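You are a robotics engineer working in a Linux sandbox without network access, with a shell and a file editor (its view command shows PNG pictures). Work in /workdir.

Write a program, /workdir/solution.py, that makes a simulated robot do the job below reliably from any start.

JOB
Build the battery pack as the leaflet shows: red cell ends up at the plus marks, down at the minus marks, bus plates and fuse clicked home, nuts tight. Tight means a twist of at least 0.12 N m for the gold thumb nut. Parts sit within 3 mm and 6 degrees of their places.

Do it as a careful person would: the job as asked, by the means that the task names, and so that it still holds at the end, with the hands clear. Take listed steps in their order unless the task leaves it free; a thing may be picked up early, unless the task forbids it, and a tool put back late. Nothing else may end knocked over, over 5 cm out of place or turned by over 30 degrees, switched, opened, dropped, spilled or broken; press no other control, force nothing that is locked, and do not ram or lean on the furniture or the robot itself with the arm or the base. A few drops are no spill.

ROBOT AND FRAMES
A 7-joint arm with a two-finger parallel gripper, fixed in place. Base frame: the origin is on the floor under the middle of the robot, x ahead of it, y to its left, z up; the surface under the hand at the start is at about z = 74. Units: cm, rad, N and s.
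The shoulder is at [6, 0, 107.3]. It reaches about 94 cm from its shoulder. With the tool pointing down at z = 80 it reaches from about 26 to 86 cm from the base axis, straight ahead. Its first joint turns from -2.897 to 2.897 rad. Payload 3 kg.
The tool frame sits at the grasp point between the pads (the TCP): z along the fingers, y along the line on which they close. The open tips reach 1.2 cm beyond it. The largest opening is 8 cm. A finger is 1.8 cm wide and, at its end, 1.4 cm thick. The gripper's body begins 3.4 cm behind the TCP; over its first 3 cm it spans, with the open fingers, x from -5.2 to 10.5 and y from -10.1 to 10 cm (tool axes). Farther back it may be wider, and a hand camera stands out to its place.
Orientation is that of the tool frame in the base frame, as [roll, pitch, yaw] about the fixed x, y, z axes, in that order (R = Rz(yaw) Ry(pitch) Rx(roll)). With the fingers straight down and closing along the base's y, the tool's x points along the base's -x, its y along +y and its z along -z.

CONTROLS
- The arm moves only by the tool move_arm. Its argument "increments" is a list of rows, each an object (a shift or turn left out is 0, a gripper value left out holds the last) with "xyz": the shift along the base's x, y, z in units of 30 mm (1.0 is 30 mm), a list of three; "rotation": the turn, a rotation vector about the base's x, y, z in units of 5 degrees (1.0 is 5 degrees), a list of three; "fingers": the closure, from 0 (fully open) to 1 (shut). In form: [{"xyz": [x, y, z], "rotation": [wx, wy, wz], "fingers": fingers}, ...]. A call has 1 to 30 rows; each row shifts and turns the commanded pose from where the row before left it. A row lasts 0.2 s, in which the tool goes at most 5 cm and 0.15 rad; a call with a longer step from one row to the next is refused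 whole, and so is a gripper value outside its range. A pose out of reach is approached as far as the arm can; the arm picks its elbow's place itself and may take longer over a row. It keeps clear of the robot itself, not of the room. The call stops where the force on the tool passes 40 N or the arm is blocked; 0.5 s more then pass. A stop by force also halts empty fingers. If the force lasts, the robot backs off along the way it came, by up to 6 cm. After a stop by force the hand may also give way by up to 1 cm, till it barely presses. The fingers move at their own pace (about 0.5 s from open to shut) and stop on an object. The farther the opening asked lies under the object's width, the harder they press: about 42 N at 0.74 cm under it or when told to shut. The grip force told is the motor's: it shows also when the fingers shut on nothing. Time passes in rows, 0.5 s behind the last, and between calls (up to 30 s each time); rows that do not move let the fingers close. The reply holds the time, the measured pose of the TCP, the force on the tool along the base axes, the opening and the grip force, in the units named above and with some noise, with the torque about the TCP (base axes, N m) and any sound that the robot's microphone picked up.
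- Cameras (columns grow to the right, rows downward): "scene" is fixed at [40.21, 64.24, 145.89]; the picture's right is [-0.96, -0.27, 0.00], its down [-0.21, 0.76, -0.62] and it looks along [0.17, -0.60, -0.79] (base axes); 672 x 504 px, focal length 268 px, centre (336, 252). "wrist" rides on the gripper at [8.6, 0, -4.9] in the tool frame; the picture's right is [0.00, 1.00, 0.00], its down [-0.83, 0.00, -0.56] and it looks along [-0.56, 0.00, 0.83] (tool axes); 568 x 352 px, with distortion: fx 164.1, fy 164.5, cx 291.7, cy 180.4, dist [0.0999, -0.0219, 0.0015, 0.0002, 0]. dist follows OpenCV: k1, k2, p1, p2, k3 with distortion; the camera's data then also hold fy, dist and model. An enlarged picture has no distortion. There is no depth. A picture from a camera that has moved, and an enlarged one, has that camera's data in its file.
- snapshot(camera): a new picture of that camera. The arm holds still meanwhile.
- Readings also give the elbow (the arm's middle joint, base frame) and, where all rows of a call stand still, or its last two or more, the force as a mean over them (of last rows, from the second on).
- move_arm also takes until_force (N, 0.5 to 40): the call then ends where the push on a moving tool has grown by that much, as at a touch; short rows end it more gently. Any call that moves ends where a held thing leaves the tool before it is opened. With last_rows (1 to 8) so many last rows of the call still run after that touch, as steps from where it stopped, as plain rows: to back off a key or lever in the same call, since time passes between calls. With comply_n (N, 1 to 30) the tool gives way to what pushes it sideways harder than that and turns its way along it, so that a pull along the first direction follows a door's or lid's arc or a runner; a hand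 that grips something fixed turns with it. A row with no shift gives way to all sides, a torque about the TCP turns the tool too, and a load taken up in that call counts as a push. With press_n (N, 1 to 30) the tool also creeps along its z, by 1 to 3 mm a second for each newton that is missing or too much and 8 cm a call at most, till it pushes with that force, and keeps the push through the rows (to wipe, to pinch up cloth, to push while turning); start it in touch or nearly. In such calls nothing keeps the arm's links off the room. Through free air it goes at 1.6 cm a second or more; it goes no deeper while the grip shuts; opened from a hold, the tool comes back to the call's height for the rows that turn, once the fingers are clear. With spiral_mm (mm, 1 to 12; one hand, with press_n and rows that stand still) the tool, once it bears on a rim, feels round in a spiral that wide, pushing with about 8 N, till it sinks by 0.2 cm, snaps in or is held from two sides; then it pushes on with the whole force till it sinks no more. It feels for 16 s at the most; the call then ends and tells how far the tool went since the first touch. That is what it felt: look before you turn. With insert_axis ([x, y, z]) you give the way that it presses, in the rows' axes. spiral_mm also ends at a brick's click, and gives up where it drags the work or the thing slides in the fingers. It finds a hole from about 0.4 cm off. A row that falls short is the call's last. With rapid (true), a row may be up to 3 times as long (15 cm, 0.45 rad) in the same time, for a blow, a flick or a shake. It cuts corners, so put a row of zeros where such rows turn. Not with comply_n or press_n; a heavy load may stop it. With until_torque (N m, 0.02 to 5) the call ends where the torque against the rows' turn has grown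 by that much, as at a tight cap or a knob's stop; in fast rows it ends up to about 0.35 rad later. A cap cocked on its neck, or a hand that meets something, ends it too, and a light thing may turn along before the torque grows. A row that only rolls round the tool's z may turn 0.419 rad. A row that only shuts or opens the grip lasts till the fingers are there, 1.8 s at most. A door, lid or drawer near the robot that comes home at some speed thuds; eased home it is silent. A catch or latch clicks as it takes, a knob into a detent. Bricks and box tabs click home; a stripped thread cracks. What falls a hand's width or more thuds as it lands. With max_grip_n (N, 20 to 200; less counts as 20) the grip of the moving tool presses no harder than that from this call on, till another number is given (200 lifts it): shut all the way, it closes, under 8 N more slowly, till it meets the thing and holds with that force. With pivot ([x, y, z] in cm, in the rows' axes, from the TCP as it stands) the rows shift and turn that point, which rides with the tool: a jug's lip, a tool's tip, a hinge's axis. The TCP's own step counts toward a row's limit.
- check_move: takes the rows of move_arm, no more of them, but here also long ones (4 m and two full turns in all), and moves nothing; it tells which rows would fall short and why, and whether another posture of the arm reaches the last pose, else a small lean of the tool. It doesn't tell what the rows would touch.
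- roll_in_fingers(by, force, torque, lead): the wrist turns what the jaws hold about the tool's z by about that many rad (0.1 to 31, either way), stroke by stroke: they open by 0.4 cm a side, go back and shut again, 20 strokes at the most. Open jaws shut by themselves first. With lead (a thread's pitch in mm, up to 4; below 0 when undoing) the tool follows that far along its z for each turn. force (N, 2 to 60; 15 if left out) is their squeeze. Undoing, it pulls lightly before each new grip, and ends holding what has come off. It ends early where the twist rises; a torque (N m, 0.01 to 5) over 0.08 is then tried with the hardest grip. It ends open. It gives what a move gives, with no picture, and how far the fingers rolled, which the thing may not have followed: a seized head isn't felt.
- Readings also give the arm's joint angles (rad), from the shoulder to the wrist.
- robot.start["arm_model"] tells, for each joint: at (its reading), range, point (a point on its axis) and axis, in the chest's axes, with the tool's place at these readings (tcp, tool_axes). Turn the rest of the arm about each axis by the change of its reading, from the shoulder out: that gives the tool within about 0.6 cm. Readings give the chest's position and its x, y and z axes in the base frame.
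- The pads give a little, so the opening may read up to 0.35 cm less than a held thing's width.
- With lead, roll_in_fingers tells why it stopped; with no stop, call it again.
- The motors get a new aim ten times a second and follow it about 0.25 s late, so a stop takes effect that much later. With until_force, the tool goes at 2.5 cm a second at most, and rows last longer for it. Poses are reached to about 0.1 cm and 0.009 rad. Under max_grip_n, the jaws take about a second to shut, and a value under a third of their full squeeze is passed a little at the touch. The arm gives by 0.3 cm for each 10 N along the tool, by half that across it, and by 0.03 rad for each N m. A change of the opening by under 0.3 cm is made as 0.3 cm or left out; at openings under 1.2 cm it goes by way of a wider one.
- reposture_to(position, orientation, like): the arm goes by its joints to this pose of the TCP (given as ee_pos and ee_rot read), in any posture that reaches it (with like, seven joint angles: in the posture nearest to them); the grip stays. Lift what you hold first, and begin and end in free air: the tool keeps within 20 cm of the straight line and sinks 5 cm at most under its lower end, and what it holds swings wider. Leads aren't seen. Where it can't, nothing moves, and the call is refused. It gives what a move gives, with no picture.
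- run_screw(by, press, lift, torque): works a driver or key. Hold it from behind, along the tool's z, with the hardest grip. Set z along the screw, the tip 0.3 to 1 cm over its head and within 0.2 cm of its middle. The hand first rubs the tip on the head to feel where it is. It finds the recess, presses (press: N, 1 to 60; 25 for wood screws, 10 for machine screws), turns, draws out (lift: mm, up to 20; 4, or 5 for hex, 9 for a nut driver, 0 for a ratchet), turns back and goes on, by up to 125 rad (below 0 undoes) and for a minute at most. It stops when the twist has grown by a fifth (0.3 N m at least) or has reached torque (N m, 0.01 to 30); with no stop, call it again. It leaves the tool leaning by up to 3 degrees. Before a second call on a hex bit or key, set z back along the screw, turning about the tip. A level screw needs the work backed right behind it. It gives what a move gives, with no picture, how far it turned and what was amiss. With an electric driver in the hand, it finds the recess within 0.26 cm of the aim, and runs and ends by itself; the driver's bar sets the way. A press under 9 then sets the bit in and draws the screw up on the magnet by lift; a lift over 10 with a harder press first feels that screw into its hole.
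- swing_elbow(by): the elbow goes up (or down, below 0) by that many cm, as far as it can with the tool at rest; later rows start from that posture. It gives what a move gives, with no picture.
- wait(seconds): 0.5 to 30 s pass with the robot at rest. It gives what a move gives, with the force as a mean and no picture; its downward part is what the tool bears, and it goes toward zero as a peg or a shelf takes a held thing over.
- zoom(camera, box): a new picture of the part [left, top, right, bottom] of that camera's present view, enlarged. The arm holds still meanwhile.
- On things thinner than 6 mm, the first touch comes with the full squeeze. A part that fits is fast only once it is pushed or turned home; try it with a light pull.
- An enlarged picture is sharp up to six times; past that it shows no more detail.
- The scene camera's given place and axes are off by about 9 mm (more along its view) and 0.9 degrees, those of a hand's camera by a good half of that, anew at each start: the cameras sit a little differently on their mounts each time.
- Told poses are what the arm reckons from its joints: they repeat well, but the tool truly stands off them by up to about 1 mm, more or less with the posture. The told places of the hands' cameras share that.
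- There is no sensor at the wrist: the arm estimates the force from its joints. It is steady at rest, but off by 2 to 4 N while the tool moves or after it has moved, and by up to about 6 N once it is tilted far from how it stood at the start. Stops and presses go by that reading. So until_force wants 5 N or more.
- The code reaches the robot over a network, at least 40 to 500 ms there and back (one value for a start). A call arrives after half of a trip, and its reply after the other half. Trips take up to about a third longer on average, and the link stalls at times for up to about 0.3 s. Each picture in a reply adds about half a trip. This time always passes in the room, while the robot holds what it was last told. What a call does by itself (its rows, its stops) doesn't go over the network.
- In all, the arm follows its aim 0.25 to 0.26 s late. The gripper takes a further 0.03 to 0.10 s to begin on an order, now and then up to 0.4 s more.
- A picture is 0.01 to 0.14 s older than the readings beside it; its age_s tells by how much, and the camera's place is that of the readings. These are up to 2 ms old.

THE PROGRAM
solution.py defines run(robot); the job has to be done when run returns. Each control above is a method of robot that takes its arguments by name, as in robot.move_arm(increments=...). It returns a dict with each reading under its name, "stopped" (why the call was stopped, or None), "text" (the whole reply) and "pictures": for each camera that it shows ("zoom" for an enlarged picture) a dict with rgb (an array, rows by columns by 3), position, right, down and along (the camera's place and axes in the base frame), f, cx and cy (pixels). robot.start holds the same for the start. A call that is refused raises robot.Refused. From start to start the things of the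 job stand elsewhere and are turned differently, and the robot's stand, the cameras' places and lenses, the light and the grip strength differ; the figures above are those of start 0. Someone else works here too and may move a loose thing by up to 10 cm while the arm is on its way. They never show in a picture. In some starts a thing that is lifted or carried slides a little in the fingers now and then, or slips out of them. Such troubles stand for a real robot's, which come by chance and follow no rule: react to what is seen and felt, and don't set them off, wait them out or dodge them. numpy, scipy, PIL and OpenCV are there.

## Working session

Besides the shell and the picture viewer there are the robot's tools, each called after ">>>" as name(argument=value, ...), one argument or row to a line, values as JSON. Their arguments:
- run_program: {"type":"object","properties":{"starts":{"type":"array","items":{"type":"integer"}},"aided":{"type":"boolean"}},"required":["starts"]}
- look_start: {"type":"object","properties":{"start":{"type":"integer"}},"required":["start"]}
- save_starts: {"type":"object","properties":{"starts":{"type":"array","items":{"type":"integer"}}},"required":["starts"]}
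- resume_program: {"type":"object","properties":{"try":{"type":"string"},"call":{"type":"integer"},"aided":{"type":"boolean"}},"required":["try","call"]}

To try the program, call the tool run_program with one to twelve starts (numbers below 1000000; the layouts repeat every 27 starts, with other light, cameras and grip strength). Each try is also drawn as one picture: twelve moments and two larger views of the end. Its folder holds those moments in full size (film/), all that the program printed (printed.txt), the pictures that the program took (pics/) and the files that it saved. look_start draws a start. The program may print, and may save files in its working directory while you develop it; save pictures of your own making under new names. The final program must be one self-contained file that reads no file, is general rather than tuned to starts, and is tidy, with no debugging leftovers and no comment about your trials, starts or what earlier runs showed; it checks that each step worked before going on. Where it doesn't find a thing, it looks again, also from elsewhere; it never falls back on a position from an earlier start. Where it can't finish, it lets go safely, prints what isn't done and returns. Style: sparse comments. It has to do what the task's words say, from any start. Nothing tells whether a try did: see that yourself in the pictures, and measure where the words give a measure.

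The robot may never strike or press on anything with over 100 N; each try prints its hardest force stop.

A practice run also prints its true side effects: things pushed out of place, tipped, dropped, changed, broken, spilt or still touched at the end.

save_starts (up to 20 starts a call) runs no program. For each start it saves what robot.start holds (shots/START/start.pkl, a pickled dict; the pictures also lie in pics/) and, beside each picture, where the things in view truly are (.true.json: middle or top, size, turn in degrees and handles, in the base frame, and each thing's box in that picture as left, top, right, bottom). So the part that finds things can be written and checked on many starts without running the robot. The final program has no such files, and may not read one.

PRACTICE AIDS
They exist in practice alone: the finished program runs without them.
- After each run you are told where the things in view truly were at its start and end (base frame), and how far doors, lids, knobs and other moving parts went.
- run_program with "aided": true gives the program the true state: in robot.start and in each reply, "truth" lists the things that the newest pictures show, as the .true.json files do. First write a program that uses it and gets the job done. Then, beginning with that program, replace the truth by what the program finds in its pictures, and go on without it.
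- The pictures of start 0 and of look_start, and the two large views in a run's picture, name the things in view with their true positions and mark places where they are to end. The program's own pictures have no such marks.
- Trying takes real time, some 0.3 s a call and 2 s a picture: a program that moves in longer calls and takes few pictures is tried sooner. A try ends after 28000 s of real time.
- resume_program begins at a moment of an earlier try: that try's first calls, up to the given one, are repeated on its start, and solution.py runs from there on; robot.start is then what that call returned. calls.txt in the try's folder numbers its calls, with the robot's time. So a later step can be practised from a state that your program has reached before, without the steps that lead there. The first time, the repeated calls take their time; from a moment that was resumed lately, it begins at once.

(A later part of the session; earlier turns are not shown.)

```bash
cd /workdir && ls runs | tail -20; cat dev/debug.py; cat dev/odd.py; ls runs/018_start35 | head -80
```

```text
015_start1
015_start2
015_start3
015_start4
016_start0
016_start5
016_start8
016_start9
017_start10
017_start13
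017_start29
017_start30
017_start6
017_start8
018_start11
018_start12
018_start33
018_start35
018_start40
018_start7


_N = [0, 0.0, 999]
import builtins as _b
def _log(*a):
    with open("log.txt", "a") as f: _b.print(*a, file=f)
def print(*a):
    _b.print(f"[{_N[1]:.0f}]", *a); _log("!!!", *a)
def _draw(view, things, others=()):
    im = np.ascontiguousarray(((view.image / 16) ** 2 - 4).clip(0, 255).astype(np.uint8)[:, :, ::-1])
    for t in things:
        if not t.shape.edges: continue
        E = view.edge_samples(t, list(others) + [o for o in things if o is not t and o.shape.edges])
        _, _, off, found = view.match(t.T, E, 3)
        for p, ok in zip(view.project(place(t.T, E[:, :3])), found & (abs(off) < 1.6)):
            cv2.circle(im, tuple(np.int32(p * 16)), 14, (255, 255, 0) if ok else (255, 0, 255), -1, cv2.LINE_AA, 4)
    return im[::-1, ::-1]
def _save(tag, im):
    _N[0] += 1; name = f"d{_N[0]:03d}_{tag}.jpg"; cv2.imwrite(name, im, [cv2.IMWRITE_JPEG_QUALITY, 88]); return name[:4]
def _r(x, n=2): return np.round(np.asarray(x, float), n).tolist()
def _p(T): return f"{_r(T[:3, 3])} yaw {np.degrees(heading(T[:2, 0] if abs(T[2, 2]) > .7 else T[:2, 2])):.1f} tilt {np.degrees(tilt(T)):.1f}"
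def _t(T): p = to_polar(T); return f"{_r(T[:3, 3], 1)} turn {np.degrees(p[3]):.0f} lean {np.degrees(np.arcsin(T[2, 0])):.0f}"
def DEBUG(tag, *a):
    if tag in ("move_arm", "roll_in_fingers", "reposture_to"):
        st, args = a; _N[1] = st["t"]; _N[2] = min(_N[2], st["elbow"][2])
        if tag == "reposture_to": _log("   [ reposture", st["joint angles"], "lowest elbow", _N[2])
        skip = ('t', 'ee_pos', 'ee_rot', 'force', 'mean force', 'torque', 'gripper_width', 'grasp_force', 'joint angles', 'elbow', 'chest position', 'chest axes', 'stops so far', "joints allow a turn about the tool's z of")
        extra = [l[:150] for l in st['text'].split('\n') if l.split(':')[0] not in skip]
        extra = ["touch" if "changed by as much as was asked" in e else e for e in extra]
        if extra: _log(f"   [{st['t']:.0f}] z {st['ee_pos'][2]} w {st['gripper_width']} F {st['force']}", extra)
        return
    if tag == "slot":
        import pickle
        job, slot = a; k = job.slots.index(slot)
        pk = lambda t: (t.shape.name, t.T, [s.corners for s in t.shape.solids] if not t.shape.edges else None)
        pickle.dump(dict(k=k, mount=job.mount, wood=job.wood, lens=job.lens, holder=job.holder.T, fixtures=[pk(t) for t in job.fixtures],
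                         loose=[pk(t) for t in job.loose], spots=job.spots, stale=job.stale), open(f"state{k}.pkl", "wb"))
        out = k, slot.name, _r(job.arm.state["joint angles"], 1), "t", job.arm.state["t"]
    elif tag == "survey":
        job, views = a; things = job.things()
        ims = [_draw(v, things) for v in views]; ims += [ims[0] * 0] * (-len(ims) % 4)
        name = _save(tag, np.vstack([np.hstack(ims[k:k + 4]) for k in range(0, len(ims), 4)]))
        out = name, "holder", _p(job.holder.T), "mount", _r(job.mount[:3, 3]), [t.shape.name for t in job.fixtures], [f"{t.shape.name}{_r(t.middle, 1)}t{np.degrees(tilt(t.T)):.0f}" for t in job.loose]
    elif tag in ("relook", "near"):
        view, fitted, support, merit, thing, others = a
        out = _save(tag, _draw(view, [fitted], others)), fitted.shape.name, _p(fitted.T), "d", _r(fitted.middle - thing.middle), f"sup {support:.2f} col {merit:.2f}"
    elif tag == "held":
        view, fitted, support, T, grasp, others = a; new = inv(T) @ fitted.T; m = fitted.shape.middle
        out = _save(tag, _draw(view, [fitted], others)), "d", _r(place(new, m) - place(grasp.held, m)), _r(np.degrees(rotvec(new @ inv(grasp.held))), 1), f"sup {support:.2f}"
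    elif tag == "pack":
        view, fitted, support, old, others = a; d = inv(old.T) @ fitted.T
        out = "d", _r(d[:3, 3]), _r(np.degrees(rotvec(d)[2])), f"sup {support:.2f}"
    elif tag == "part":
        view, found, support, off, others, agree = a
        out = _save(tag, _draw(view, [found], others)), _r(off), f"sup {support:.2f} tilt {np.degrees(tilt(found.T)):.1f}", agree
    elif tag == "plan":
        thing, (cost, grasp, T, goal) = a
        out = f"cost {grasp.cost:.1f}/{cost:.1f} w {grasp.width} open {grasp.opening:.1f}", _t(grasp.T), "->", _t(T)
    else:
        out = [_r(x) if isinstance(x, (float, np.ndarray)) else x for x in a]
    _log(f"[{_N[1]:.0f}]", tag, *out)

import os as _os
if _os.path.exists("/workdir/dev/resume.txt"):
    def run(robot):
        import pickle
        d = pickle.load(open(open("/workdir/dev/resume.txt").read().strip(), "rb"))
        robot.start.setdefault("pictures", {})["wrist"] = d["lens"]
        job = Job(robot)
        names = {s.name: s for s in (JIG, TRAY, STAND, *STOCK)}
        up = lambda n, T, c: Thing(names[n] if c is None else Shape(n, [Solid(x) for x in c], [], []), T)
        job.mount, job.wood, job.holder, job.spots, job.stale = d["mount"], d["wood"], Thing(HOLDER, d["holder"]), d["spots"], d["stale"]
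        job.fixtures, job.loose = [up(*t) for t in d["fixtures"]], [up(*t) for t in d["loose"]]
        for s in job.slots[:d["k"]]: s.done = True
        job.assemble()
        print([s.name for s in job.slots if not s.done])
import sys,re,glob
for d in sorted(sum((glob.glob(f'/workdir/runs/{a}*') for a in sys.argv[1:]),[])):
    print('==',d[14:]); prev=''; last=None
    for l in open(d+'/log.txt'):
        l=l.rstrip(); odd=False
        m=re.search(r'sup ([\d.]+)',l)
        if m and float(m.group(1))<0.7: odd=True
        m=re.search(r'(held|relook|near) .*?\bd \[([^\]]*)\](?: \[([^\]]*)\])?',l)
        if m and (max(abs(float(x)) for x in m.group(2).split(','))>0.25 or m.group(3) and max(abs(float(x)) for x in m.group(3).split(','))>5): odd=True
        m=re.search(r'plan cost [\d.]+/([\d.]+)',l)
        if m and float(m.group(1))>5: odd=True
        if 'bus plate' in l and 'go home' in l: continue
        if l.startswith('!!!') or 'blocked' in l or 'False' in l or 'survey' in l: odd=True
        if l.startswith('   [') and not re.search(r"\['touch'\]|reposture|heard: snap|fingers rolled: [12]\d",l): odd=True
        if 'survey' in l:
            names=re.findall(r"'([a-z ]+?)\[",l); l=l[:l.index('holder')]+re.search(r"\['jig[^\]]*\]",l).group(0).replace("'","")+' '+' '.join(f"{n}:{names.count(n)}" for n in dict.fromkeys(names))
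        key=re.sub(r'[-\d.]+','',l)
        if odd and key not in (prev,last): print(l[:210])
        if odd: prev,last=key,prev
calls.txt
d001_survey.jpg
d002_relook.jpg
d003_near.jpg
d004_held.jpg
d005_held.jpg
d006_relook.jpg
d007_near.jpg
d008_held.jpg
d009_survey.jpg
d010_relook.jpg
d011_near.jpg
d012_held.jpg
d013_held.jpg
d014_relook.jpg
d015_near.jpg
d016_held.jpg
d017_held.jpg
d018_relook.jpg
d019_relook.jpg
d020_near.jpg
d021_held.jpg
d022_survey.jpg
d023_relook.jpg
d024_near.jpg
d025_held.jpg
d026_held.jpg
d027_relook.jpg
d028_near.jpg
d029_held.jpg
d030_held.jpg
d031_relook.jpg
d032_near.jpg
d033_held.jpg
d034_held.jpg
d035_relook.jpg
d036_near.jpg
d037_held.jpg
d038_held.jpg
d039_relook.jpg
d040_near.jpg
d041_held.jpg
d042_held.jpg
d043_relook.jpg
d044_near.jpg
d045_held.jpg
d046_held.jpg
d047_relook.jpg
d048_near.jpg
d049_held.jpg
d050_held.jpg
d051_relook.jpg
d052_near.jpg
d053_held.jpg
d054_part.jpg
d055_part.jpg
d056_part.jpg
d057_survey.jpg
d058_relook.jpg
d059_near.jpg
d060_held.jpg
d061_held.jpg
d062_part.jpg
d063_relook.jpg
d064_near.jpg
d065_held.jpg
d066_part.jpg
d067_part.jpg
d068_part.jpg
d069_survey.jpg
d070_relook.jpg
d071_near.jpg
d072_held.jpg
d073_held.jpg
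d074_relook.jpg
d075_near.jpg
d076_held.jpg
d077_held.jpg
d078_part.jpg
d079_relook.jpg
```

```bash
cd /workdir && cat dev/t_plan.py; cat runs/018_start35/printed.txt; grep -v "^ *[0-9.]* *move_arm" runs/018_start35/log.txt | cut -c1-220 | head -120
```

```text
from t_det import *
import solution as S
H={0:(56,12,0),1:(56,7,0),2:(56,2,0),3:(38.2,48.1,45),4:(38.2,55.2,45),5:(41.7,44.5,45),6:(45.3,55.2,45),7:(56,12,0),8:(71,7,0),9:(34.7,51.6,45),10:(45.3,48.1,45),11:(56,17,0),12:(34.6,51.6,45),13:(45.3,48.1,45)}
class R: pass
def world(s):
    r=R(); r.start=pickle.load(open(f'/workdir/shots/{s}/start.pkl','rb')); j=Job(r)
    x,y,a=H[s]; T=pose((x,y,74),(0,0,np.radians(a-90))); j.holder=Thing(HOLDER,T)
    j.fixtures=[Thing(JIG,T),Thing(TRAY,T@pose((-19.1,4.7,0),(0,0,PI/2))),Thing(STAND,T@shift(17.5,13.7))]
    foot=rect(10,28,21,7); j.fixtures.append(Thing(Shape('leaflet',[Solid(np.vstack([level(foot,0),level(foot+(0,15),30)]))],[],[]),T))
    for t in truth(s):
        n=t['name']; c=np.array(t['centre']); yaw=np.radians(t['yaw'])
        sh=[v for k,v in {'lithium':CELL,'spacer':SPACER,'plate':PLATE,'lid':LID,'nut':NUT,'fuse':FUSE}.items() if k in n]
        if not sh: continue
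        sh=sh[0]
        if sh is CELL:
            P=pose(c,(0,PI*(t['tilt']>150),0)) if abs(t['tilt']-90)>30 else pose(c,(0,0,np.radians(a-90)))@spin(y=PI/2)
        else: P=pose((c[0],c[1],74),(0,0,yaw))@sh.rests[0]
        j.loose.append(Thing(sh,P))
    j.spots=[(place(T,(v,u,0)),min(8,u+23)) for v in range(-30,31,3) for u in range(-18,15,3)]
    return j
if __name__=='__main__':
  for s in map(int,sys.argv[1:]):
    j=world(s); t0=time.time(); out=[]
    for th,w in list(j.awkward()):
        room=j.room(th); G=grasps(th,room); o=f'AWK {th.shape.name}{place(inv(j.holder.T),th.middle)[:2].round()} g{len(G)}'
        for rest in sorted(th.shape.rests,key=lambda r:abs(r[2,2]-w[2,2]))[:2]:
            P=plans(G,j.resting_places(th,rest),room)
            if P: o+=f' rest{rest[2,2]:.0f} {P[0][1].cost:.1f}/{P[0][0]:.1f}'; th.T=P[0][3]; break
        out.append(o)
    for slot in j.slots:
        seat=j.seat(slot); parts=sorted((t for t in j.loose if t.shape is slot.shape and (faces(t,seat) or t.shape is not CELL)),key=lambda t:apart(t.T,seat)); o=slot.name[:5]+' -'
        for th in parts:
            room=j.room(th); G=grasps(th,room); P=plans(G,j.goals(slot),room)
            if P:
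                c,g,T,goal=P[0]; o=f"{slot.name[:4]} {g.cost:.1f}/{c:.1f}"+(f" L{np.degrees(np.arcsin(g.T[2,0])):.0f}" if abs(g.T[2,0])>.05 else '')+('*' if goal[2,3]>seat[2,3]+.1 else '')+(f' w{g.width}' if g.width>5.4 else ''); j.loose.remove(th); break
            o+=f' NOPLAN g{len(G)}'
        if slot.shape is FUSE:
            if th not in j.loose: j.loose.append(th)
            P=plans(G,j.resting_places(th,FUSE.rests[0]),room)
            if P:
                o+=f' restage {P[0][1].cost:.1f}/{P[0][0]:.1f} {place(inv(j.holder.T),P[0][3][:3,3])[:2].round()}'; th.T=P[0][3]
                for c,g,T,goal in plans(grasps(th,room),j.goals(slot),room)[:1]: o+=f" then {g.cost:.1f}/{c:.1f} {S._t(g.T)} -> {S._t(T)} bend {posture(T)[2]:.2f}"+('*' if goal[2,3]>seat[2,3]+.1 else '')
        slot.done=True; out.append(o.replace('red- ',''))
    out=[o for o in out if 'fuse' in o or 'AWK' in o or '-' in o.replace('L-','')]
    print(s,round(time.time()-t0),' | '.join(out))
[162] the part left the fingers
[324] the part left the fingers
[659] red-up cell at (-3.75, 1.25): the part left the fingers
[800] red-up cell at (-3.75, -1.25): the part left the fingers
[1243] Not done: red-up cell at (1.25, 1.25); red-up cell at (1.25, -1.25); red-down cell at (-1.25, 1.25); red-down cell at (-1.25, -1.25); red-down cell at (3.75, 1.25); red-down cell at (3.75, -1.25); spacer; bus plate 1; bus plate 2; lid; nut 1; nut 2; fuse
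   [41] z 85.74 w 0.0 F [-1.2, 0.4, 1.3] ['touch']
[41] touch 0.05
[80] survey d001 holder [70.94, 7.0, 74.05] yaw -89.8 tilt 0.0 mount [0.47, 0.28, -0.24] ['jig', 'leaflet', 'tray', 'fuse stand'] ['cell[73.6, 16.9, 75.4]t85', 'cell[77.4, 17.1, 75.1]t90', 'cell[82.8, 23.7, 78.0]t180', '
[115] relook d002 cell [73.54, 17.05, 75.44] yaw -86.1 tilt 85.4 d [-0.02, 0.11, 0.0] sup 0.83 col 1.07
[115] plan cost 3.2/4.2 w 2.08 open 2.4 [73.5, 18.0, 75.7] turn 79 lean -0 -> [54.5, 13.3, 75.4] turn 165 lean -5
[119] near d003 cell [73.55, 17.05, 75.44] yaw -86.1 tilt 85.4 d [0.0, 0.0, 0.0] sup 0.80 col 1.00
[124] held d004 d [0.16, -0.01, -0.14] [-0.0, 0.6, -0.0] sup 0.79
[131] held d005 d [-0.01, 0.06, -0.02] [-0.0, -2.3, -0.0] sup 0.80
   [139] z 75.5 w 2.0 F [-0.6, 0.9, 0.4] ['touch']
[151] relook d006 cell [77.42, 17.26, 75.09] yaw -90.2 tilt 90.0 d [0.0, 0.13, 0.0] sup 0.89 col 1.13
[151] plan cost 0.2/1.3 w 2.08 open 3.4 [77.4, 18.3, 75.4] turn 75 lean -0 -> [56.6, 0.7, 75.4] turn -1 lean -0
[155] near d007 cell [77.41, 17.26, 75.09] yaw -90.6 tilt 90.0 d [-0.02, 0.0, 0.0] sup 0.80 col 1.00
[160] held d008 d [-0.0, -0.0, -0.04] [0.0, -0.4, -0.0] sup 0.78
   [162] z 86.31 w 0.0 F [-0.4, -0.3, -1.1] ['stopped in row 7: the held thing left the tool; the commanded pose is now the measured one']
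!!! the part left the fingers
[203] survey d009 holder [70.94, 7.0, 74.05] yaw -89.8 tilt 0.0 mount [0.47, 0.28, -0.24] ['jig', 'tray', 'fuse stand', 'leaflet'] ['cell[71.0, 19.9, 75.2]t90', 'cell[55.4, 13.3, 75.1]t90', 'cell[83.6, 36.6, 77.6]t0', 'c
[233] relook d010 cell [73.3, 28.55, 77.95] yaw 0.0 tilt 180.0 d [0.06, 0.04, 0.0] sup 0.88 col 0.82
[233] plan cost 0.0/1.0 w 2.08 open 3.4 [73.3, 28.6, 80.2] turn 22 lean -0 -> [55.6, 0.7, 79.8] turn 14 lean -0
[238] near d011 cell [73.35, 28.57, 77.95] yaw 0.0 tilt 180.0 d [0.05, 0.02, 0.0] sup 0.74 col 1.00
[243] held d012 d [0.03, 0.02, -0.1] [0.0, 1.2, -0.0] sup 0.88
[248] held d013 d [0.0, -0.06, 0.01] [-0.0, -1.0, -0.0] sup 0.85
   [258] z 79.73 w 2.05 F [-1.7, -0.1, 0.6] ['touch']
[269] relook d014 cell [68.47, 23.74, 77.95] yaw 0.0 tilt 180.0 d [0.04, 0.06, 0.0] sup 0.80 col 0.80
[269] plan cost 0.0/1.4 w 2.08 open 3.4 [68.5, 23.7, 80.2] turn 24 lean -0 -> [52.3, 22.8, 79.8] turn 19 lean -0
[273] near d015 cell [68.5, 23.78, 77.95] yaw 0.0 tilt 180.0 d [0.04, 0.04, 0.0] sup 0.83 col 1.00
[279] held d016 d [0.05, -0.01, -0.04] [0.0, 1.3, -0.0] sup 0.90
[283] held d017 d [0.01, 0.03, 0.0] [0.0, -0.8, -0.0] sup 0.89
   [291] z 79.77 w 2.05 F [-0.9, -1.4, 0.8] ['touch']
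[302] relook d018 cell [71.05, 19.93, 75.15] yaw -1.9 tilt 89.9 d [0.04, -0.01, 0.0] sup 0.88 col 1.01
[310] relook d019 cell [82.88, 23.78, 77.95] yaw 0.0 tilt 180.0 d [0.1, 0.07, 0.0] sup 0.88 col 0.92
[310] plan cost 0.6/3.3 w 2.08 open 3.4 [82.9, 23.8, 80.4] turn 28 lean -20 -> [61.7, 41.7, 80.0] turn 38 lean -20
[316] near d020 cell [82.9, 23.77, 77.95] yaw 0.0 tilt 180.0 d [0.02, -0.01, 0.0] sup 0.86 col 1.00
[321] held d021 d [0.03, 0.03, -0.1] [0.0, 1.5, -0.0] sup 0.84
   [324] z 88.74 w 0.0 F [-0.3, 0.0, -0.7] ['stopped in row 10: the held thing left the tool; the commanded pose is now the measured one']
!!! the part left the fingers
[366] survey d022 holder [70.94, 7.0, 74.05] yaw -89.8 tilt 0.0 mount [0.47, 0.28, -0.24] ['jig', 'tray', 'fuse stand', 'leaflet'] ['cell[71.0, 20.0, 75.1]t90', 'cell[55.4, 13.3, 75.1]t90', 'cell[83.6, 36.6, 77.6]t0', 'c
[396] relook d023 cell [62.24, 26.36, 77.55] yaw 0.0 tilt 0.0 d [-0.0, 0.05, 0.0] sup 0.85 col 0.82
[396] plan cost 0.0/1.6 w 2.08 open 3.4 [62.2, 26.4, 79.8] turn 35 lean -0 -> [58.6, 32.3, 79.8] turn 29 lean -0
[401] near d024 cell [62.25, 26.36, 77.55] yaw 0.0 tilt 0.0 d [0.0, -0.0, 0.0] sup 0.80 col 1.00
[406] held d025 d [0.0, -0.01, -0.05] [0.0, 0.1, -0.0] sup 0.91
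[410] held d026 d [-0.0, 0.0, 0.05] [-0.0, -0.0, 0.0] sup 0.91
   [417] z 79.81 w 2.05 F [-0.3, 0.0, 0.0] ['touch']
[426] relook d027 cell [71.02, 20.0, 75.09] yaw -1.4 tilt 90.0 d [-0.01, 0.05, 0.0] sup 0.89 col 1.05
[426] plan cost 5.6/8.0 w 7.0 open 8.0 [71.0, 20.0, 75.6] turn -108 lean -0 -> [61.8, 7.1, 75.6] turn -7 lean -0
[436] near d028 cell [71.03, 19.86, 75.09] yaw -1.9 tilt 90.0 d [0.01, -0.14, 0.0] sup 0.55 col 1.00
[441] held d029 d [-0.01, 0.01, -0.1] [-0.0, -0.0, 0.0] sup 0.71
[448] held d030 d [0.16, -0.06, -0.12] [0.3, 0.0, 1.1] sup 0.90
   [457] z 75.63 w 6.94 F [-0.7, 1.0, -0.2] ['touch']
[466] relook d031 cell [55.4, 13.28, 75.09] yaw 0.7 tilt 90.0 d [0.01, 0.01, 0.0] sup 0.86 col 0.99
[466] plan cost 2.8/6.1 w 2.08 open 3.4 [57.3, 13.3, 75.7] turn -14 lean 40 -> [52.5, -9.4, 79.4] turn 102 lean -50
[473] near d032 cell [55.46, 13.35, 75.09] yaw 0.4 tilt 90.0 d [0.06, 0.07, 0.0] sup 0.91 col 1.00
[478] held d033 d [0.02, -0.01, -0.03] [0.0, -1.1, -0.0] sup 0.98
[485] held d034 d [0.02, 0.06, -0.11] [0.0, 2.8, 0.0] sup 0.96
   [496] z 79.49 w 2.02 F [1.2, -1.1, 0.4] ['touch']
[508] relook d035 cell [78.1, 28.62, 77.95] yaw 0.0 tilt 180.0 d [0.11, 0.09, 0.0] sup 0.79 col 0.82
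[508] plan cost 0.3/2.8 w 2.08 open 3.4 [78.1, 28.6, 80.3] turn 23 lean -10 -> [64.9, 41.7, 79.9] turn 10 lean -10
[513] near d036 cell [78.11, 28.62, 77.95] yaw 0.0 tilt 180.0 d [0.01, 0.0, 0.0] sup 0.83 col 1.00
[518] held d037 d [0.04, -0.01, -0.04] [0.0, 1.0, -0.0] sup 0.86
[523] held d038 d [0.02, -0.01, -0.0] [-0.0, 0.1, 0.0] sup 0.89
   [530] z 79.87 w 2.05 F [-1.0, 0.5, 0.8] ['touch']
[540] relook d039 cell [78.23, 26.12, 76.3] yaw -0.2 tilt 84.4 d [0.05, 0.01, 0.0] sup 0.85 col 0.87
[540] plan cost 1.9/5.4 w 2.08 open 3.4 [80.8, 26.1, 77.5] turn -19 lean -20 -> [55.9, 19.6, 76.1] turn 159 lean -14
[545] near d040 cell [78.22, 26.05, 76.3] yaw 0.5 tilt 84.4 d [-0.01, -0.06, 0.0] sup 0.59 col 1.00
[550] held d041 d [0.14, -0.09, -0.16] [-0.2, 2.0, -0.9] sup 0.82
[560] held d042 d [-0.03, 0.07, 0.05] [-0.1, 0.2, 0.0] sup 0.83
   [565] z 76.15 w 2.0 F [0.1, 0.0, 0.8] ['touch']
[576] relook d043 cell [61.95, 7.12, 75.09] yaw 90.5 tilt 90.0 d [0.11, 0.06, 0.0] sup 0.88 col 0.98
[576] plan cost 0.1/1.6 w 2.08 open 3.4 [62.0, 7.1, 75.4] turn 83 lean -0 -> [61.8, 7.1, 75.4] turn -7 lean -0
[580] near d044 cell [61.95, 7.16, 75.09] yaw 90.8 tilt 90.0 d [-0.0, 0.04, 0.0] sup 0.71 col 0.00
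[586] held d045 d [0.02, 0.05, -0.1] [0.0, 0.2, 0.0] sup 0.81
[592] held d046 d [-0.0, -0.09, 0.0] [0.0, -0.4, 0.0] sup 0.84
   [596] z 75.48 w 1.97 F [-0.7, -0.2, 0.3] ['touch']
[611] relook d047 cell [58.51, 19.56, 75.09] yaw 180.0 tilt 90.0 d [-0.14, -0.09, 0.0] sup 0.89 col 0.98
[611] plan cost 0.5/2.4 w 2.08 open 3.4 [60.4, 19.6, 75.4] turn 160 lean -0 -> [58.6, 17.8, 75.4] turn 72 lean -0
[616] near d048 cell [58.45, 19.61, 75.09] yaw -179.7 tilt 90.0 d [-0.05, 0.05, 0.0] sup 0.66 col 0.00
[621] held d049 d [0.0, 0.02, -0.09] [-0.0, 0.2, -0.0] sup 0.80
[628] held d050 d [-0.0, 0.01, 0.02] [-0.0, -0.4, -0.0] sup 0.80
   [634] z 75.4 w 1.97 F [-1.0, 1.0, 0.6] ['touch']
[638] slot 0 red-up cell at (-3.75, 1.25) [0.0, 0.5, 0.3, 2.2, -0.3, 0.5, -1.0] t 638.0
[644] relook d051 cell [58.59, 32.25, 77.55] yaw 0.2 tilt 0.0 d [-0.0, 0.0, 0.0] sup 0.87 col 0.82
[644] plan cost 0.0/1.7 w 2.08 open 3.4 [58.6, 32.3, 79.8] turn 28 lean -0 -> [72.2, 10.8, 80.7] turn 111 lean -0
[649] near d052 cell [58.58, 32.24, 77.55] yaw 0.2 tilt 0.0 d [-0.0, -0.01, 0.0] sup 0.88 col 1.00
[654] held d053 d [-0.01, 0.02, -0.04] [0.0, 0.5, -0.0] sup 0.89
   [659] z 91.48 w 0.0 F [-0.3, 1.4, -0.3] ['heard: thud', 'stopped in row 18: the held thing left the tool; the commanded pose is now the measured one']
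!!! red-up cell at (-3.75, 1.25): the part left the fingers
[668] pack d [-0.01, 0.01, 0.0] -0.11 sup 0.88
[668] part d054 [0.0, 0.01, -0.0] sup 0.18 tilt 0.2 False
[672] pack d [-0.02, -0.0, 0.0] 0.08 sup 0.92
[672] part d055 [0.16, -0.09, -0.0] sup 0.24 tilt 3.0 False
[678] pack d [0.04, 0.01, 0.0] -0.27 sup 0.90
[678] part d056 [0.08, 0.04, -0.0] sup 0.34 tilt 1.5 False
[715] survey d057 holder [70.96, 6.99, 74.05] yaw -90.1 tilt 0.0 mount [0.47, 0.28, -0.24] ['jig', 'tray', 'fuse stand', 'leaflet'] ['cell[68.9, 17.9, 75.1]t90', 'cell[58.6, 19.6, 75.1]t90', 'cell[61.8, 7.1, 75.1]t90', '
[740] relook d058 cell [52.52, -8.61, 77.55] yaw 0.0 tilt 0.0 d [0.05, 0.03, 0.0] sup 0.98 col 0.87
[740] plan cost 0.1/1.8 w 2.08 open 3.4 [52.5, -8.6, 79.8] turn 25 lean -0 -> [72.2, 10.7, 80.7] turn 111 lean -0
[744] near d059 cell [52.48, -8.6, 77.55] yaw 0.0 tilt 0.0 d [-0.03, 0.01, 0.0] sup 0.99 col 1.00
[750] held d060 d [0.02, -0.04, 0.0] [-0.0, 0.5, 0.0] sup 0.92
[756] held d061 d [-0.0, 0.08, -0.02] [-0.0, -0.1, 0.0] sup 0.88
   [768] z 80.68 w 2.05 F [-0.6, 0.5, -0.2] ['touch']
[768] in 0.03
[778] pack d [0.01, 0.01, 0.0] -0.1 sup 0.89
[778] part d062 [0.13, 0.01, -0.0] sup 0.95 tilt 1.6 True
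[778] slot 1 red-up cell at (-3.75, -1.25) [0.1, 0.4, -0.0, 1.9, 0.0, 0.9, 0.1] t 778.3
[784] relook d063 cell [83.69, 36.56, 77.55] yaw 0.0 tilt 0.0 d [0.06, -0.02, 0.0] sup 0.98 col 0.97
[784] plan cost 2.2/6.5 w 2.08 open 3.4 [83.7, 36.6, 80.9] turn 5 lean -29 -> [69.7, 10.7, 83.7] turn 200 lean -29
[789] near d064 cell [83.69, 36.53, 77.55] yaw 0.0 tilt 0.0 d [0.0, -0.03, 0.0] sup 0.77 col 1.00
[794] held d065 d [-0.02, -0.07, -0.07] [0.0, 0.3, -0.0] sup 0.94
   [800] z 92.51 w 0.0 F [0.4, 0.2, -2.5] ['heard: thud', 'stopped in row 3: the held thing left the tool; the commanded pose is now the measured one']
!!! red-up cell at (-3.75, -1.25): the part left the fingers
[808] pack d [-0.02, 0.02, 0.0] -0.06 sup 0.90
[808] part d066 [-0.07, 0.08, -0.0] sup 0.41 tilt 1.9 False
[812] pack d [0.01, 0.0, 0.0] 0.06 sup 0.95
[812] part d067 [0.07, 0.01, -0.0] sup 0.67 tilt 1.1 False
[818] pack d [0.01, -0.02, 0.0] -0.14 sup 0.92
[818] part d068 [-0.06, 0.03, -0.0] sup 0.49 tilt 1.1 False
[855] survey d069 holder [70.97, 6.99, 74.05] yaw -90.3 tilt 0.0 mount [0.47, 0.28, -0.24] ['jig', 'tray', 'fuse stand', 'leaflet'] ['cell[68.9, 17.9, 75.1]t90', 'cell[58.7, 19.6, 75.1]t90', 'cell[61.9, 7.1, 75.1]t90', '
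[878] relook d070 cell [68.94, 17.93, 75.14] yaw 166.5 tilt 90.4 d [0.08, -0.0, 0.0] sup 0.83 col 1.05
[878] plan cost 4.1/7.7 w 2.08 open 3.4 [66.4, 18.5, 76.1] turn -31 lean -29 -> [53.2, -9.1, 80.1] turn -19 lean 61
[884] near d071 cell [69.01, 17.9, 75.14] yaw 166.5 tilt 90.4 d [0.08, -0.03, 0.0] sup 0.57 col 1.00
[889] held d072 d [0.15, 0.03, -0.07] [-0.6, 2.0, -1.2] sup 0.83
[895] held d073 d [0.02, 0.02, 0.05] [0.0, 0.7, -0.0] sup 0.88
```

```bash
cd /workdir && grep -n "plan\|!!!\|survey\|slot" runs/018_start35/log.txt | sed -n '38,200p' | cut -c1-700
```

```text
180:[1190] plan cost 0.4/1.9 w 2.08 open 3.4 [52.5, 10.4, 75.6] turn 77 lean 10 -> [52.4, 10.3, 75.6] turn 77 lean 10
186:[1220] plan cost 0.4/1.9 w 2.08 open 3.4 [52.7, 10.3, 75.6] turn 77 lean 10 -> [52.4, 10.3, 75.6] turn 77 lean 10
191:!!! Not done: red-up cell at (1.25, 1.25); red-up cell at (1.25, -1.25); red-down cell at (-1.25, 1.25); red-down cell at (-1.25, -1.25); red-down cell at (3.75, 1.25); red-down cell at (3.75, -1.25); spacer; bus plate 1; bus plate 2; lid; nut 1; nut 2; fuse
```

```bash
cd /workdir && ls runs/018_start35 | grep -v "^d[0-9]"; ls runs/018_start35/film; for s in 7 11 12 40; do echo == $s; awk '/F \[/{ match($0,/F \[[^]]*\]/); s=substr($0,RSTART+3,RLENGTH-4); split(s,a,", "); if (a[3]>15 || a[3]<-15 || $0 ~ /heard|stopped/) print substr($0,1,190)} /pressed|slot (9|10|14) /{print substr($0,1,100)}' runs/018_start$s/log.txt; done
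```

```text
calls.txt
film
film.png
log.txt
pics
printed.txt
solution.py
state0.pkl
state1.pkl
state2.pkl
00_0s.png
01_43s.png
02_77s.png
03_131s.png
04_192s.png
05_283s.png
06_415s.png
07_576s.png
08_789s.png
09_924s.png
10_1081s.png
11_1243s.png
== 7
[476] slot 9 bus plate 1 [-0.4, 0.1, 0.6, 2.4, -0.1, 0.7, 0.3] t 475.8
   [513] z 83.52 w 1.45 F [2.1, -0.3, 0.2] ['heard: snap', 'touch']
[513] pressed 0.1
[521] slot 10 bus plate 2 [-0.1, 0.1, 0.4, 2.4, -0.0, 0.7, 0.3] t 520.9
   [563] z 83.43 w 1.45 F [0.1, 1.0, 0.7] ['heard: snap', 'touch']
[563] pressed 0.06
   [798] z 85.04 w 2.57 F [0.8, 0.1, -1.4] ['fingers rolled: 0.716', 'strokes: 2', 'stopped: the twist at the wrist rose to the torque asked for']
   [984] z 85.09 w 2.57 F [-0.2, 0.1, -1.5] ['fingers rolled: 0.716', 'strokes: 2', 'stopped: the twist at the wrist rose to the torque asked for']
[992] slot 14 fuse [0.3, 0.1, -0.1, 2.4, 0.0, 0.7, 0.3] t 992.2
   [1084] z 88.17 w 0.01 F [-1.0, 1.0, 4.6] ['heard: snap', 'stopped in row 16: the force on the tool passed its limit at 42 N (the readings are from after the stop); the commanded pose is n
[1084] pressed home 0.01
== 11
[492] slot 9 bus plate 1 [0.1, 0.1, 0.3, 2.3, -0.0, 0.7, 0.4] t 491.8
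   [528] z 83.53 w 1.44 F [-0.4, -0.2, 1.4] ['heard: snap', 'touch']
[528] pressed 0.1
[538] slot 10 bus plate 2 [0.1, 0.1, 0.2, 2.3, -0.0, 0.7, 0.4] t 538.2
   [571] z 83.72 w 1.43 F [-0.7, -1.6, 2.7] ['heard: snap', 'touch']
[571] pressed 0.13
   [814] z 84.84 w 2.68 F [1.8, 0.4, 1.6] ['fingers rolled: 4.677', 'strokes: 4', 'stopped: the twist at the wrist rose to the torque asked for']
   [996] z 84.89 w 2.58 F [1.4, -0.3, 0.7] ['fingers rolled: 1.065', 'strokes: 2', 'stopped: the twist at the wrist rose to the torque asked for']
[1004] slot 14 fuse [0.4, 0.1, -0.1, 2.3, 0.0, 0.7, 0.3] t 1003.5
   [1072] z 87.14 w 2.83 F [1.5, 0.1, 1.6] ['the tool went since the first touch: [0.12, -0.05, -0.69]', 'stopped in row 3: it sank and bears again, or is held from two sides; the commanded 
   [1105] z 88.18 w 0.04 F [-1.7, -1.9, 6.4] ['heard: snap', 'stopped in row 17: the force on the tool passed its limit at 45 N (the readings are from after the stop); the commanded pose is 
[1105] pressed home -0.02
== 12
[485] slot 9 bus plate 1 [0.7, 0.3, 0.4, 2.1, -0.2, 0.8, 0.4] t 484.6
   [598] z 83.35 w 1.46 F [1.1, -0.4, 5.8] ['heard: snap', 'touch']
[598] pressed -0.15
[608] slot 10 bus plate 2 [1.0, 0.3, 0.1, 2.1, -0.0, 0.8, 0.3] t 608.2
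   [638] z 83.53 w 1.46 F [-0.8, -0.2, 3.1] ['heard: snap', 'touch']
[638] pressed -0.17
   [973] z 85.78 w 2.62 F [-2.5, 0.6, 0.3] ['fingers rolled: 1.257', 'strokes: 2', 'stopped: the twist at the wrist rose to the torque asked for']
   [1238] z 85.78 w 2.62 F [-1.3, 0.6, 0.9] ['fingers rolled: 3.491', 'strokes: 5', 'stopped: the twist at the wrist rose to the torque asked for']
[1247] slot 14 fuse [1.1, 0.3, -0.0, 2.1, 0.0, 0.8, 0.3] t 1247.4
   [1288] z 87.18 w 2.82 F [-3.1, 2.7, 1.5] ['the tool went since the first touch: [-0.2, -0.15, -0.72]', 'stopped in row 3: it sank and bears again, or is held from two sides; the commanded
   [1317] z 88.14 w 0.03 F [-2.8, -1.0, 7.4] ['heard: snap', 'stopped in row 18: the force on the tool passed its limit at 40 N (the readings are from after the stop); the commanded pose is 
[1317] pressed home -0.07
== 40
[512] slot 9 bus plate 1 [1.0, 0.3, -0.1, 2.0, 0.0, 0.8, 0.1] t 512.1
   [541] z 83.73 w 1.45 F [0.3, -0.3, 2.0] ['heard: snap', 'touch']
[541] pressed 0.13
[551] slot 10 bus plate 2 [0.9, 0.3, -0.0, 2.0, 0.0, 0.8, 0.1] t 550.8
   [586] z 83.58 w 1.43 F [-0.8, 0.2, 1.8] ['heard: snap', 'touch']
[586] pressed 0.15
   [826] z 85.26 w 2.58 F [-0.1, 0.9, -0.6] ['fingers rolled: 4.782', 'strokes: 4', 'stopped: the twist at the wrist rose to the torque asked for']
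   [1021] z 85.11 w 2.58 F [1.3, 1.7, -0.9] ['fingers rolled: 1.745', 'strokes: 3', 'stopped: the twist at the wrist rose to the torque asked for']
[1028] slot 14 fuse [0.8, 0.3, 0.1, 2.0, -0.0, 0.8, 0.2] t 1028.2
   [1095] z 87.27 w 2.81 F [0.0, 1.5, -2.0] ['the tool went since the first touch: [0.02, -0.1, -0.7]', 'stopped in row 3: it sank and bears again, or is held from two sides; the commanded p
   [1100] z 86.7 w 2.81 F [0.9, 3.6, 1.7] ['heard: snap', 'touch']
[1100] pressed -0.02
```

```bash
cd /workdir && sed -n '117,191p' runs/018_start35/log.txt | grep "plan\|!!!\|survey\|slot\|relook" | cut -c1-600
```

```text
[878] plan cost 4.1/7.7 w 2.08 open 3.4 [66.4, 18.5, 76.1] turn -31 lean -29 -> [53.2, -9.1, 80.1] turn -19 lean 61
[917] relook d074 cell [52.35, -8.74, 77.55] yaw 149.7 tilt 0.0 d [0.01, -0.18, 0.0] sup 0.99 col 0.84
[917] plan cost 0.1/3.8 w 2.08 open 3.4 [52.4, -8.7, 79.8] turn 26 lean -0 -> [69.7, 10.7, 82.5] turn 5 lean -0
[950] slot 2 red-up cell at (1.25, 1.25) [0.2, 0.4, -0.1, 1.9, 0.0, 0.9, 0.1] t 949.9
[956] relook d079 cell [61.75, 7.11, 75.09] yaw 0.2 tilt 90.0 d [-0.11, 0.02, 0.0] sup 0.85 col 0.99
[956] plan cost 0.3/2.1 w 2.08 open 3.4 [61.7, 7.1, 75.6] turn -7 lean 10 -> [52.4, 10.3, 75.6] turn 77 lean 10
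[986] relook d083 cell [58.65, 19.62, 75.09] yaw 90.2 tilt 90.0 d [-0.02, 0.03, 0.0] sup 0.90 col 0.98
[986] plan cost 0.3/2.1 w 2.08 open 3.4 [58.7, 17.7, 75.4] turn 72 lean -0 -> [60.7, 29.2, 75.4] turn 152 lean -0
[1019] relook d087 cell [52.39, 10.32, 75.09] yaw 89.9 tilt 90.0 d [-0.05, -0.01, 0.0] sup 0.86 col 0.98
[1019] plan cost 0.4/1.9 w 2.08 open 3.4 [52.4, 10.3, 75.6] turn 77 lean 10 -> [52.4, 10.3, 75.6] turn 77 lean 10
[1045] relook d091 cell [52.42, 10.48, 75.09] yaw 89.7 tilt 90.0 d [-0.02, 0.15, 0.0] sup 0.90 col 0.98
[1045] plan cost 0.4/1.9 w 2.08 open 3.4 [52.4, 10.5, 75.6] turn 77 lean 10 -> [52.4, 10.3, 75.6] turn 77 lean 10
[1076] relook d095 cell [52.66, 10.31, 75.09] yaw 90.1 tilt 90.0 d [0.21, -0.03, 0.0] sup 0.87 col 0.98
[1076] plan cost 0.4/1.9 w 2.08 open 3.4 [52.7, 10.3, 75.6] turn 78 lean 10 -> [52.4, 10.3, 75.6] turn 77 lean 10
[1103] relook d099 cell [52.12, 10.35, 75.09] yaw 89.7 tilt 90.0 d [-0.33, 0.01, 0.0] sup 0.86 col 0.98
[1103] plan cost 0.4/1.9 w 2.08 open 3.4 [52.1, 10.3, 75.6] turn 77 lean 10 -> [52.4, 10.3, 75.6] turn 77 lean 10
[1129] relook d103 cell [52.65, 10.41, 75.09] yaw 89.9 tilt 90.0 d [0.21, 0.07, 0.0] sup 0.88 col 0.98
[1129] plan cost 0.4/1.9 w 2.08 open 3.4 [52.6, 10.4, 75.6] turn 77 lean 10 -> [52.4, 10.3, 75.6] turn 77 lean 10
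[1160] relook d107 cell [52.58, 10.27, 75.09] yaw 90.3 tilt 90.0 d [0.14, -0.07, 0.0] sup 0.89 col 0.98
[1160] plan cost 0.4/1.9 w 2.08 open 3.4 [52.6, 10.3, 75.6] turn 78 lean 10 -> [52.4, 10.3, 75.6] turn 77 lean 10
[1190] relook d111 cell [52.46, 10.37, 75.09] yaw 89.5 tilt 90.0 d [0.02, 0.04, 0.0] sup 0.88 col 0.98
[1190] plan cost 0.4/1.9 w 2.08 open 3.4 [52.5, 10.4, 75.6] turn 77 lean 10 -> [52.4, 10.3, 75.6] turn 77 lean 10
[1220] relook d115 cell [52.75, 10.31, 75.09] yaw 89.9 tilt 90.0 d [0.31, -0.03, 0.0] sup 0.88 col 0.98
[1220] plan cost 0.4/1.9 w 2.08 open 3.4 [52.7, 10.3, 75.6] turn 77 lean 10 -> [52.4, 10.3, 75.6] turn 77 lean 10
!!! Not done: red-up cell at (1.25, 1.25); red-up cell at (1.25, -1.25); red-down cell at (-1.25, 1.25); red-down cell at (-1.25, -1.25); red-down cell at (3.75, 1.25); red-down cell at (3.75, -1.25); spacer; bus plate 1; bus plate 2; lid; nut 1; nut 2; fuse
```

View /workdir/runs/018_start35/film.png

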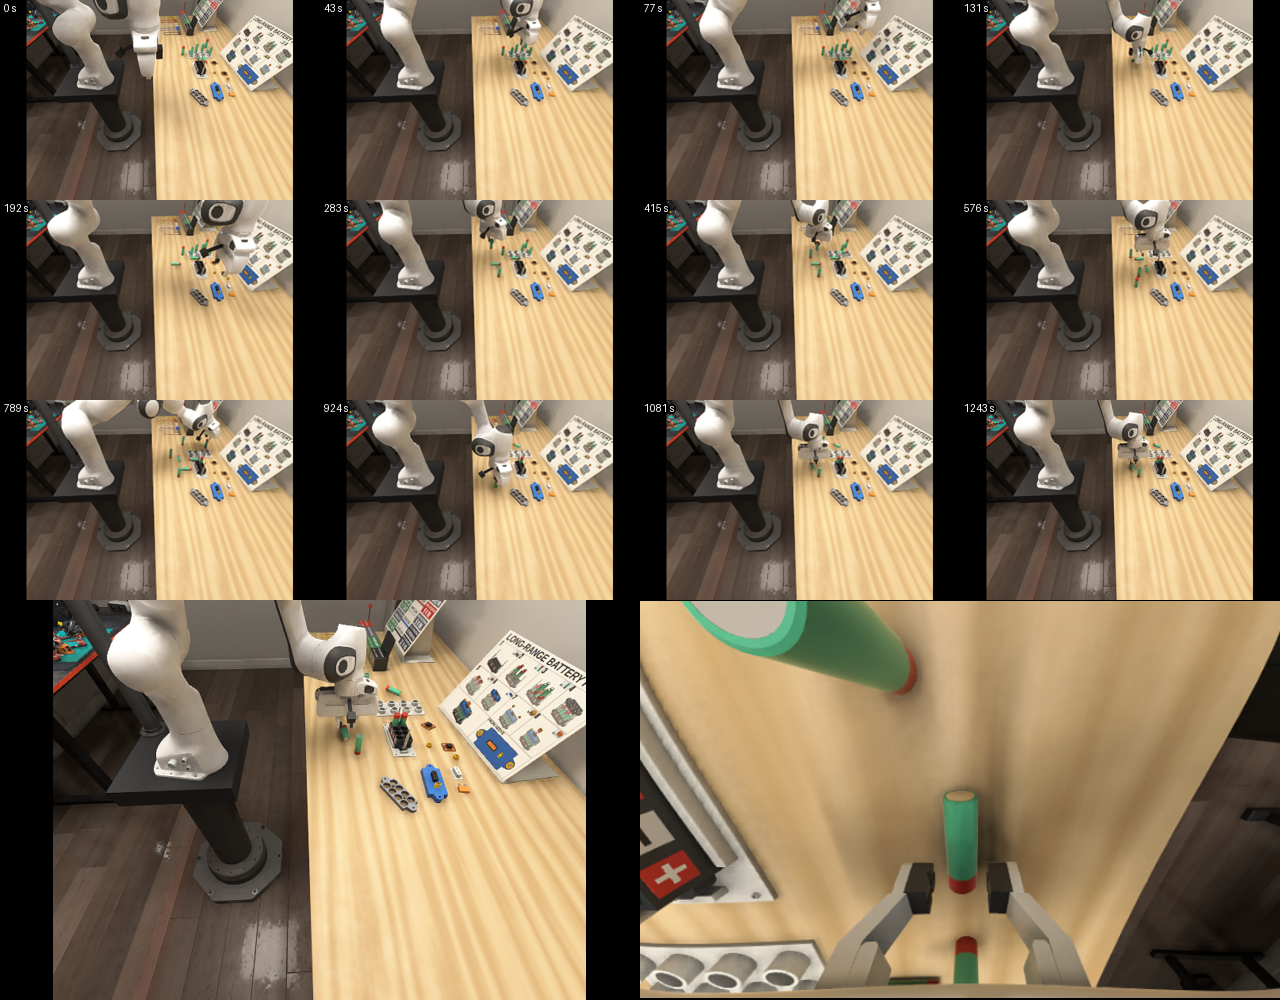

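```bash
cd /workdir && cat runs/018_start33/printed.txt | head; grep "survey" runs/018_start33/log.txt | cut -c1-900 | head -5; grep -n "!!!" -B4 runs/018_start33/log.txt | head -40 | cut -c1-200; ls runs/018_start33 | grep survey
```

```text
[527] bus plate 1: the bus plate is no longer where it was seen
[630] bus plate 2: no way to take hold of a bus plate
[673] bus plate 2: no way to take hold of a bus plate
[731] bus plate 2: no way to take hold of a bus plate
[788] bus plate 2: no way to take hold of a bus plate
[844] bus plate 2: no way to take hold of a bus plate
[900] bus plate 2: no way to take hold of a bus plate
[955] bus plate 2: no way to take hold of a bus plate
[1011] bus plate 2: no way to take hold of a bus plate
[1069] bus plate 2: no way to take hold of a bus plate
[87] survey d001 holder [45.22, 55.23, 74.06] yaw -45.0 tilt 0.0 mount [0.13, 0.4, -0.39] ['jig', 'leaflet', 'leaflet', 'tray', 'fuse stand'] ['cell[37.1, 62.5, 77.6]t0', 'cell[37.9, 68.6, 78.0]t0', 'cell[41.8, 75.4, 78.0]t180', 'cell[31.7, 72.0, 78.0]t180', 'cell[38.4, 78.8, 78.0]t0', 'cell[31.7, 65.3, 78.0]t180', 'cell[35.0, 75.4, 78.0]t180', 'cell[20.3, 64.7, 77.6]t0', 'lid[34.2, 52.3, 75.7]t0', 'bus plate[56.2, 62.1, 74.6]t0', 'bus plate[48.4, 69.8, 74.6]t0', 'fuse[54.7, 55.6, 74.5]t90', 'spacer[46.0, 36.9, 75.0]t0', 'nut[50.1, 61.1, 74.7]t0', 'nut[56.4, 43.9, 74.7]t0']
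[571] survey d050 holder [45.28, 55.28, 74.06] yaw -44.9 tilt 0.0 mount [0.13, 0.4, -0.39] ['jig', 'tray', 'fuse stand', 'leaflet', 'leaflet'] ['lid[34.2, 52.3, 75.7]t0', 'bus plate[48.4, 69.8, 74.6]t0', 'bus plate[65.5, 63.1, 74.6]t0', 'fuse[54.7, 55.6, 74.5]t90', 'nut[56.4, 43.9, 74.7]t0', 'nut[50.1, 61.1, 74.7]t0']
[673] survey d056 holder [45.29, 55.3, 74.06] yaw -45.0 tilt 0.0 mount [0.13, 0.4, -0.39] ['jig', 'tray', 'fuse stand', 'leaflet', 'leaflet'] ['lid[34.2, 52.3, 75.7]t0', 'bus plate[65.5, 63.1, 74.6]t0', 'fuse[54.7, 55.6, 74.5]t90', 'nut[56.4, 43.9, 74.7]t0', 'nut[50.1, 61.1, 74.7]t0']
[731] survey d057 holder [45.29, 55.3, 74.06] yaw -45.0 tilt 0.0 mount [0.13, 0.4, -0.39] ['jig', 'tray', 'fuse stand', 'leaflet', 'leaflet'] ['lid[34.2, 52.3, 75.7]t0', 'bus plate[65.5, 63.1, 74.6]t0', 'fuse[54.7, 55.6, 74.5]t90', 'nut[56.4, 43.9, 74.7]t0', 'nut[50.1, 61.1, 74.7]t0']
[788] survey d058 holder [45.29, 55.3, 74.06] yaw -45.0 tilt 0.0 mount [0.13, 0.4, -0.39] ['jig', 'tray', 'fuse stand', 'leaflet'] ['lid[34.2, 52.3, 75.7]t0', 'bus plate[65.5, 63.1, 74.6]t0', 'fuse[54.7, 55.6, 74.5]t90', 'nut[56.4, 43.9, 74.7]t0', 'nut[50.1, 61.2, 74.7]t0']
91-[508] relook d047 bus plate [56.14, 62.1, 74.06] yaw 49.4 tilt 0.0 d [-0.02, 0.03, 0.0] sup 0.95 col 1.17
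92-[508] plan cost 1.2/2.4 w 1.48 open 2.8 [56.1, 62.1, 75.9] turn 178 lean 20 -> [43.5, 57.0, 83.8] turn 78 lean 20
93-[517] near d048 bus plate [56.26, 61.86, 74.06] yaw 43.2 tilt 0.0 d [0.12, -0.24, 0.0] sup 0.07 col 0.00
94-[527] relook d049 bus plate [56.14, 62.1, 74.06] yaw 49.4 tilt 0.0 d [0.0, 0.0, 0.0] sup 0.00 col 0.00
95:!!! bus plate 1: the bus plate is no longer where it was seen
--
105-[620] pressed 0.05
106-[630] pack d [-0.01, 0.02, 0.0] -0.17 sup 0.89
107-[630] part d055 [-0.03, -0.01, 0.07] sup 0.96 tilt 0.6 True
108-[630] slot 10 bus plate 2 [0.9, 0.5, 0.1, 1.7, -0.1, 0.9, 0.2] t 630.0
109:!!! bus plate 2: no way to take hold of a bus plate
110-[673] survey d056 holder [45.29, 55.3, 74.06] yaw -45.0 tilt 0.0 mount [0.13, 0.4, -0.39] ['jig', 'tray', 'fuse stand', 'leaflet', 'leaflet'] ['lid[34.2, 52.3, 75.7]t0', 'bus plate[65.5, 63.1, 74.
111:!!! bus plate 2: no way to take hold of a bus plate
112-[731] survey d057 holder [45.29, 55.3, 74.06] yaw -45.0 tilt 0.0 mount [0.13, 0.4, -0.39] ['jig', 'tray', 'fuse stand', 'leaflet', 'leaflet'] ['lid[34.2, 52.3, 75.7]t0', 'bus plate[65.5, 63.1, 74.
113:!!! bus plate 2: no way to take hold of a bus plate
114-[788] survey d058 holder [45.29, 55.3, 74.06] yaw -45.0 tilt 0.0 mount [0.13, 0.4, -0.39] ['jig', 'tray', 'fuse stand', 'leaflet'] ['lid[34.2, 52.3, 75.7]t0', 'bus plate[65.5, 63.1, 74.6]t0', 'fus
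115:!!! bus plate 2: no way to take hold of a bus plate
116-[844] survey d059 holder [45.29, 55.3, 74.06] yaw -45.0 tilt 0.0 mount [0.13, 0.4, -0.39] ['jig', 'tray', 'fuse stand'] ['lid[34.2, 52.3, 75.7]t0', 'bus plate[65.5, 63.1, 74.6]t0', 'fuse[54.7, 55.
117:!!! bus plate 2: no way to take hold of a bus plate
118-[900] survey d060 holder [45.29, 55.3, 74.06] yaw -45.0 tilt 0.0 mount [0.13, 0.4, -0.39] ['jig', 'tray', 'fuse stand', 'leaflet'] ['lid[34.2, 52.3, 75.7]t0', 'bus plate[65.5, 63.1, 74.6]t0', 'fus
119:!!! bus plate 2: no way to take hold of a bus plate
120-[955] survey d061 holder [45.29, 55.3, 74.06] yaw -45.0 tilt 0.0 mount [0.13, 0.4, -0.39] ['jig', 'tray', 'fuse stand', 'leaflet'] ['lid[34.2, 52.3, 75.7]t0', 'bus plate[65.5, 63.1, 74.6]t0', 'fus
121:!!! bus plate 2: no way to take hold of a bus plate
122-[1011] survey d062 holder [45.29, 55.3, 74.06] yaw -45.0 tilt 0.0 mount [0.13, 0.4, -0.39] ['jig', 'tray', 'fuse stand', 'leaflet'] ['lid[34.2, 52.3, 75.7]t0', 'bus plate[65.5, 63.1, 74.6]t0', 'fu
123:!!! bus plate 2: no way to take hold of a bus plate
124-[1069] survey d063 holder [45.29, 55.3, 74.06] yaw -45.0 tilt 0.0 mount [0.13, 0.4, -0.39] ['jig', 'tray', 'fuse stand', 'leaflet'] ['lid[34.2, 52.3, 75.7]t0', 'bus plate[65.5, 63.1, 74.6]t0', 'fu
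125:!!! bus plate 2: no way to take hold of a bus plate
126-[1126] survey d064 holder [45.29, 55.3, 74.06] yaw -45.0 tilt 0.0 mount [0.13, 0.4, -0.39] ['jig', 'tray', 'fuse stand', 'leaflet'] ['lid[34.2, 52.3, 75.7]t0', 'bus plate[65.5, 63.1, 74.6]t0', 'fu
127:!!! bus plate 2: no way to take hold of a bus plate
128:!!! Not done: bus plate 2; lid; nut 1; nut 2; fuse
d001_survey.jpg
d050_survey.jpg
d056_survey.jpg
d057_survey.jpg
d058_survey.jpg
d059_survey.jpg
d060_survey.jpg
d061_survey.jpg
d062_survey.jpg
d063_survey.jpg
d064_survey.jpg
```

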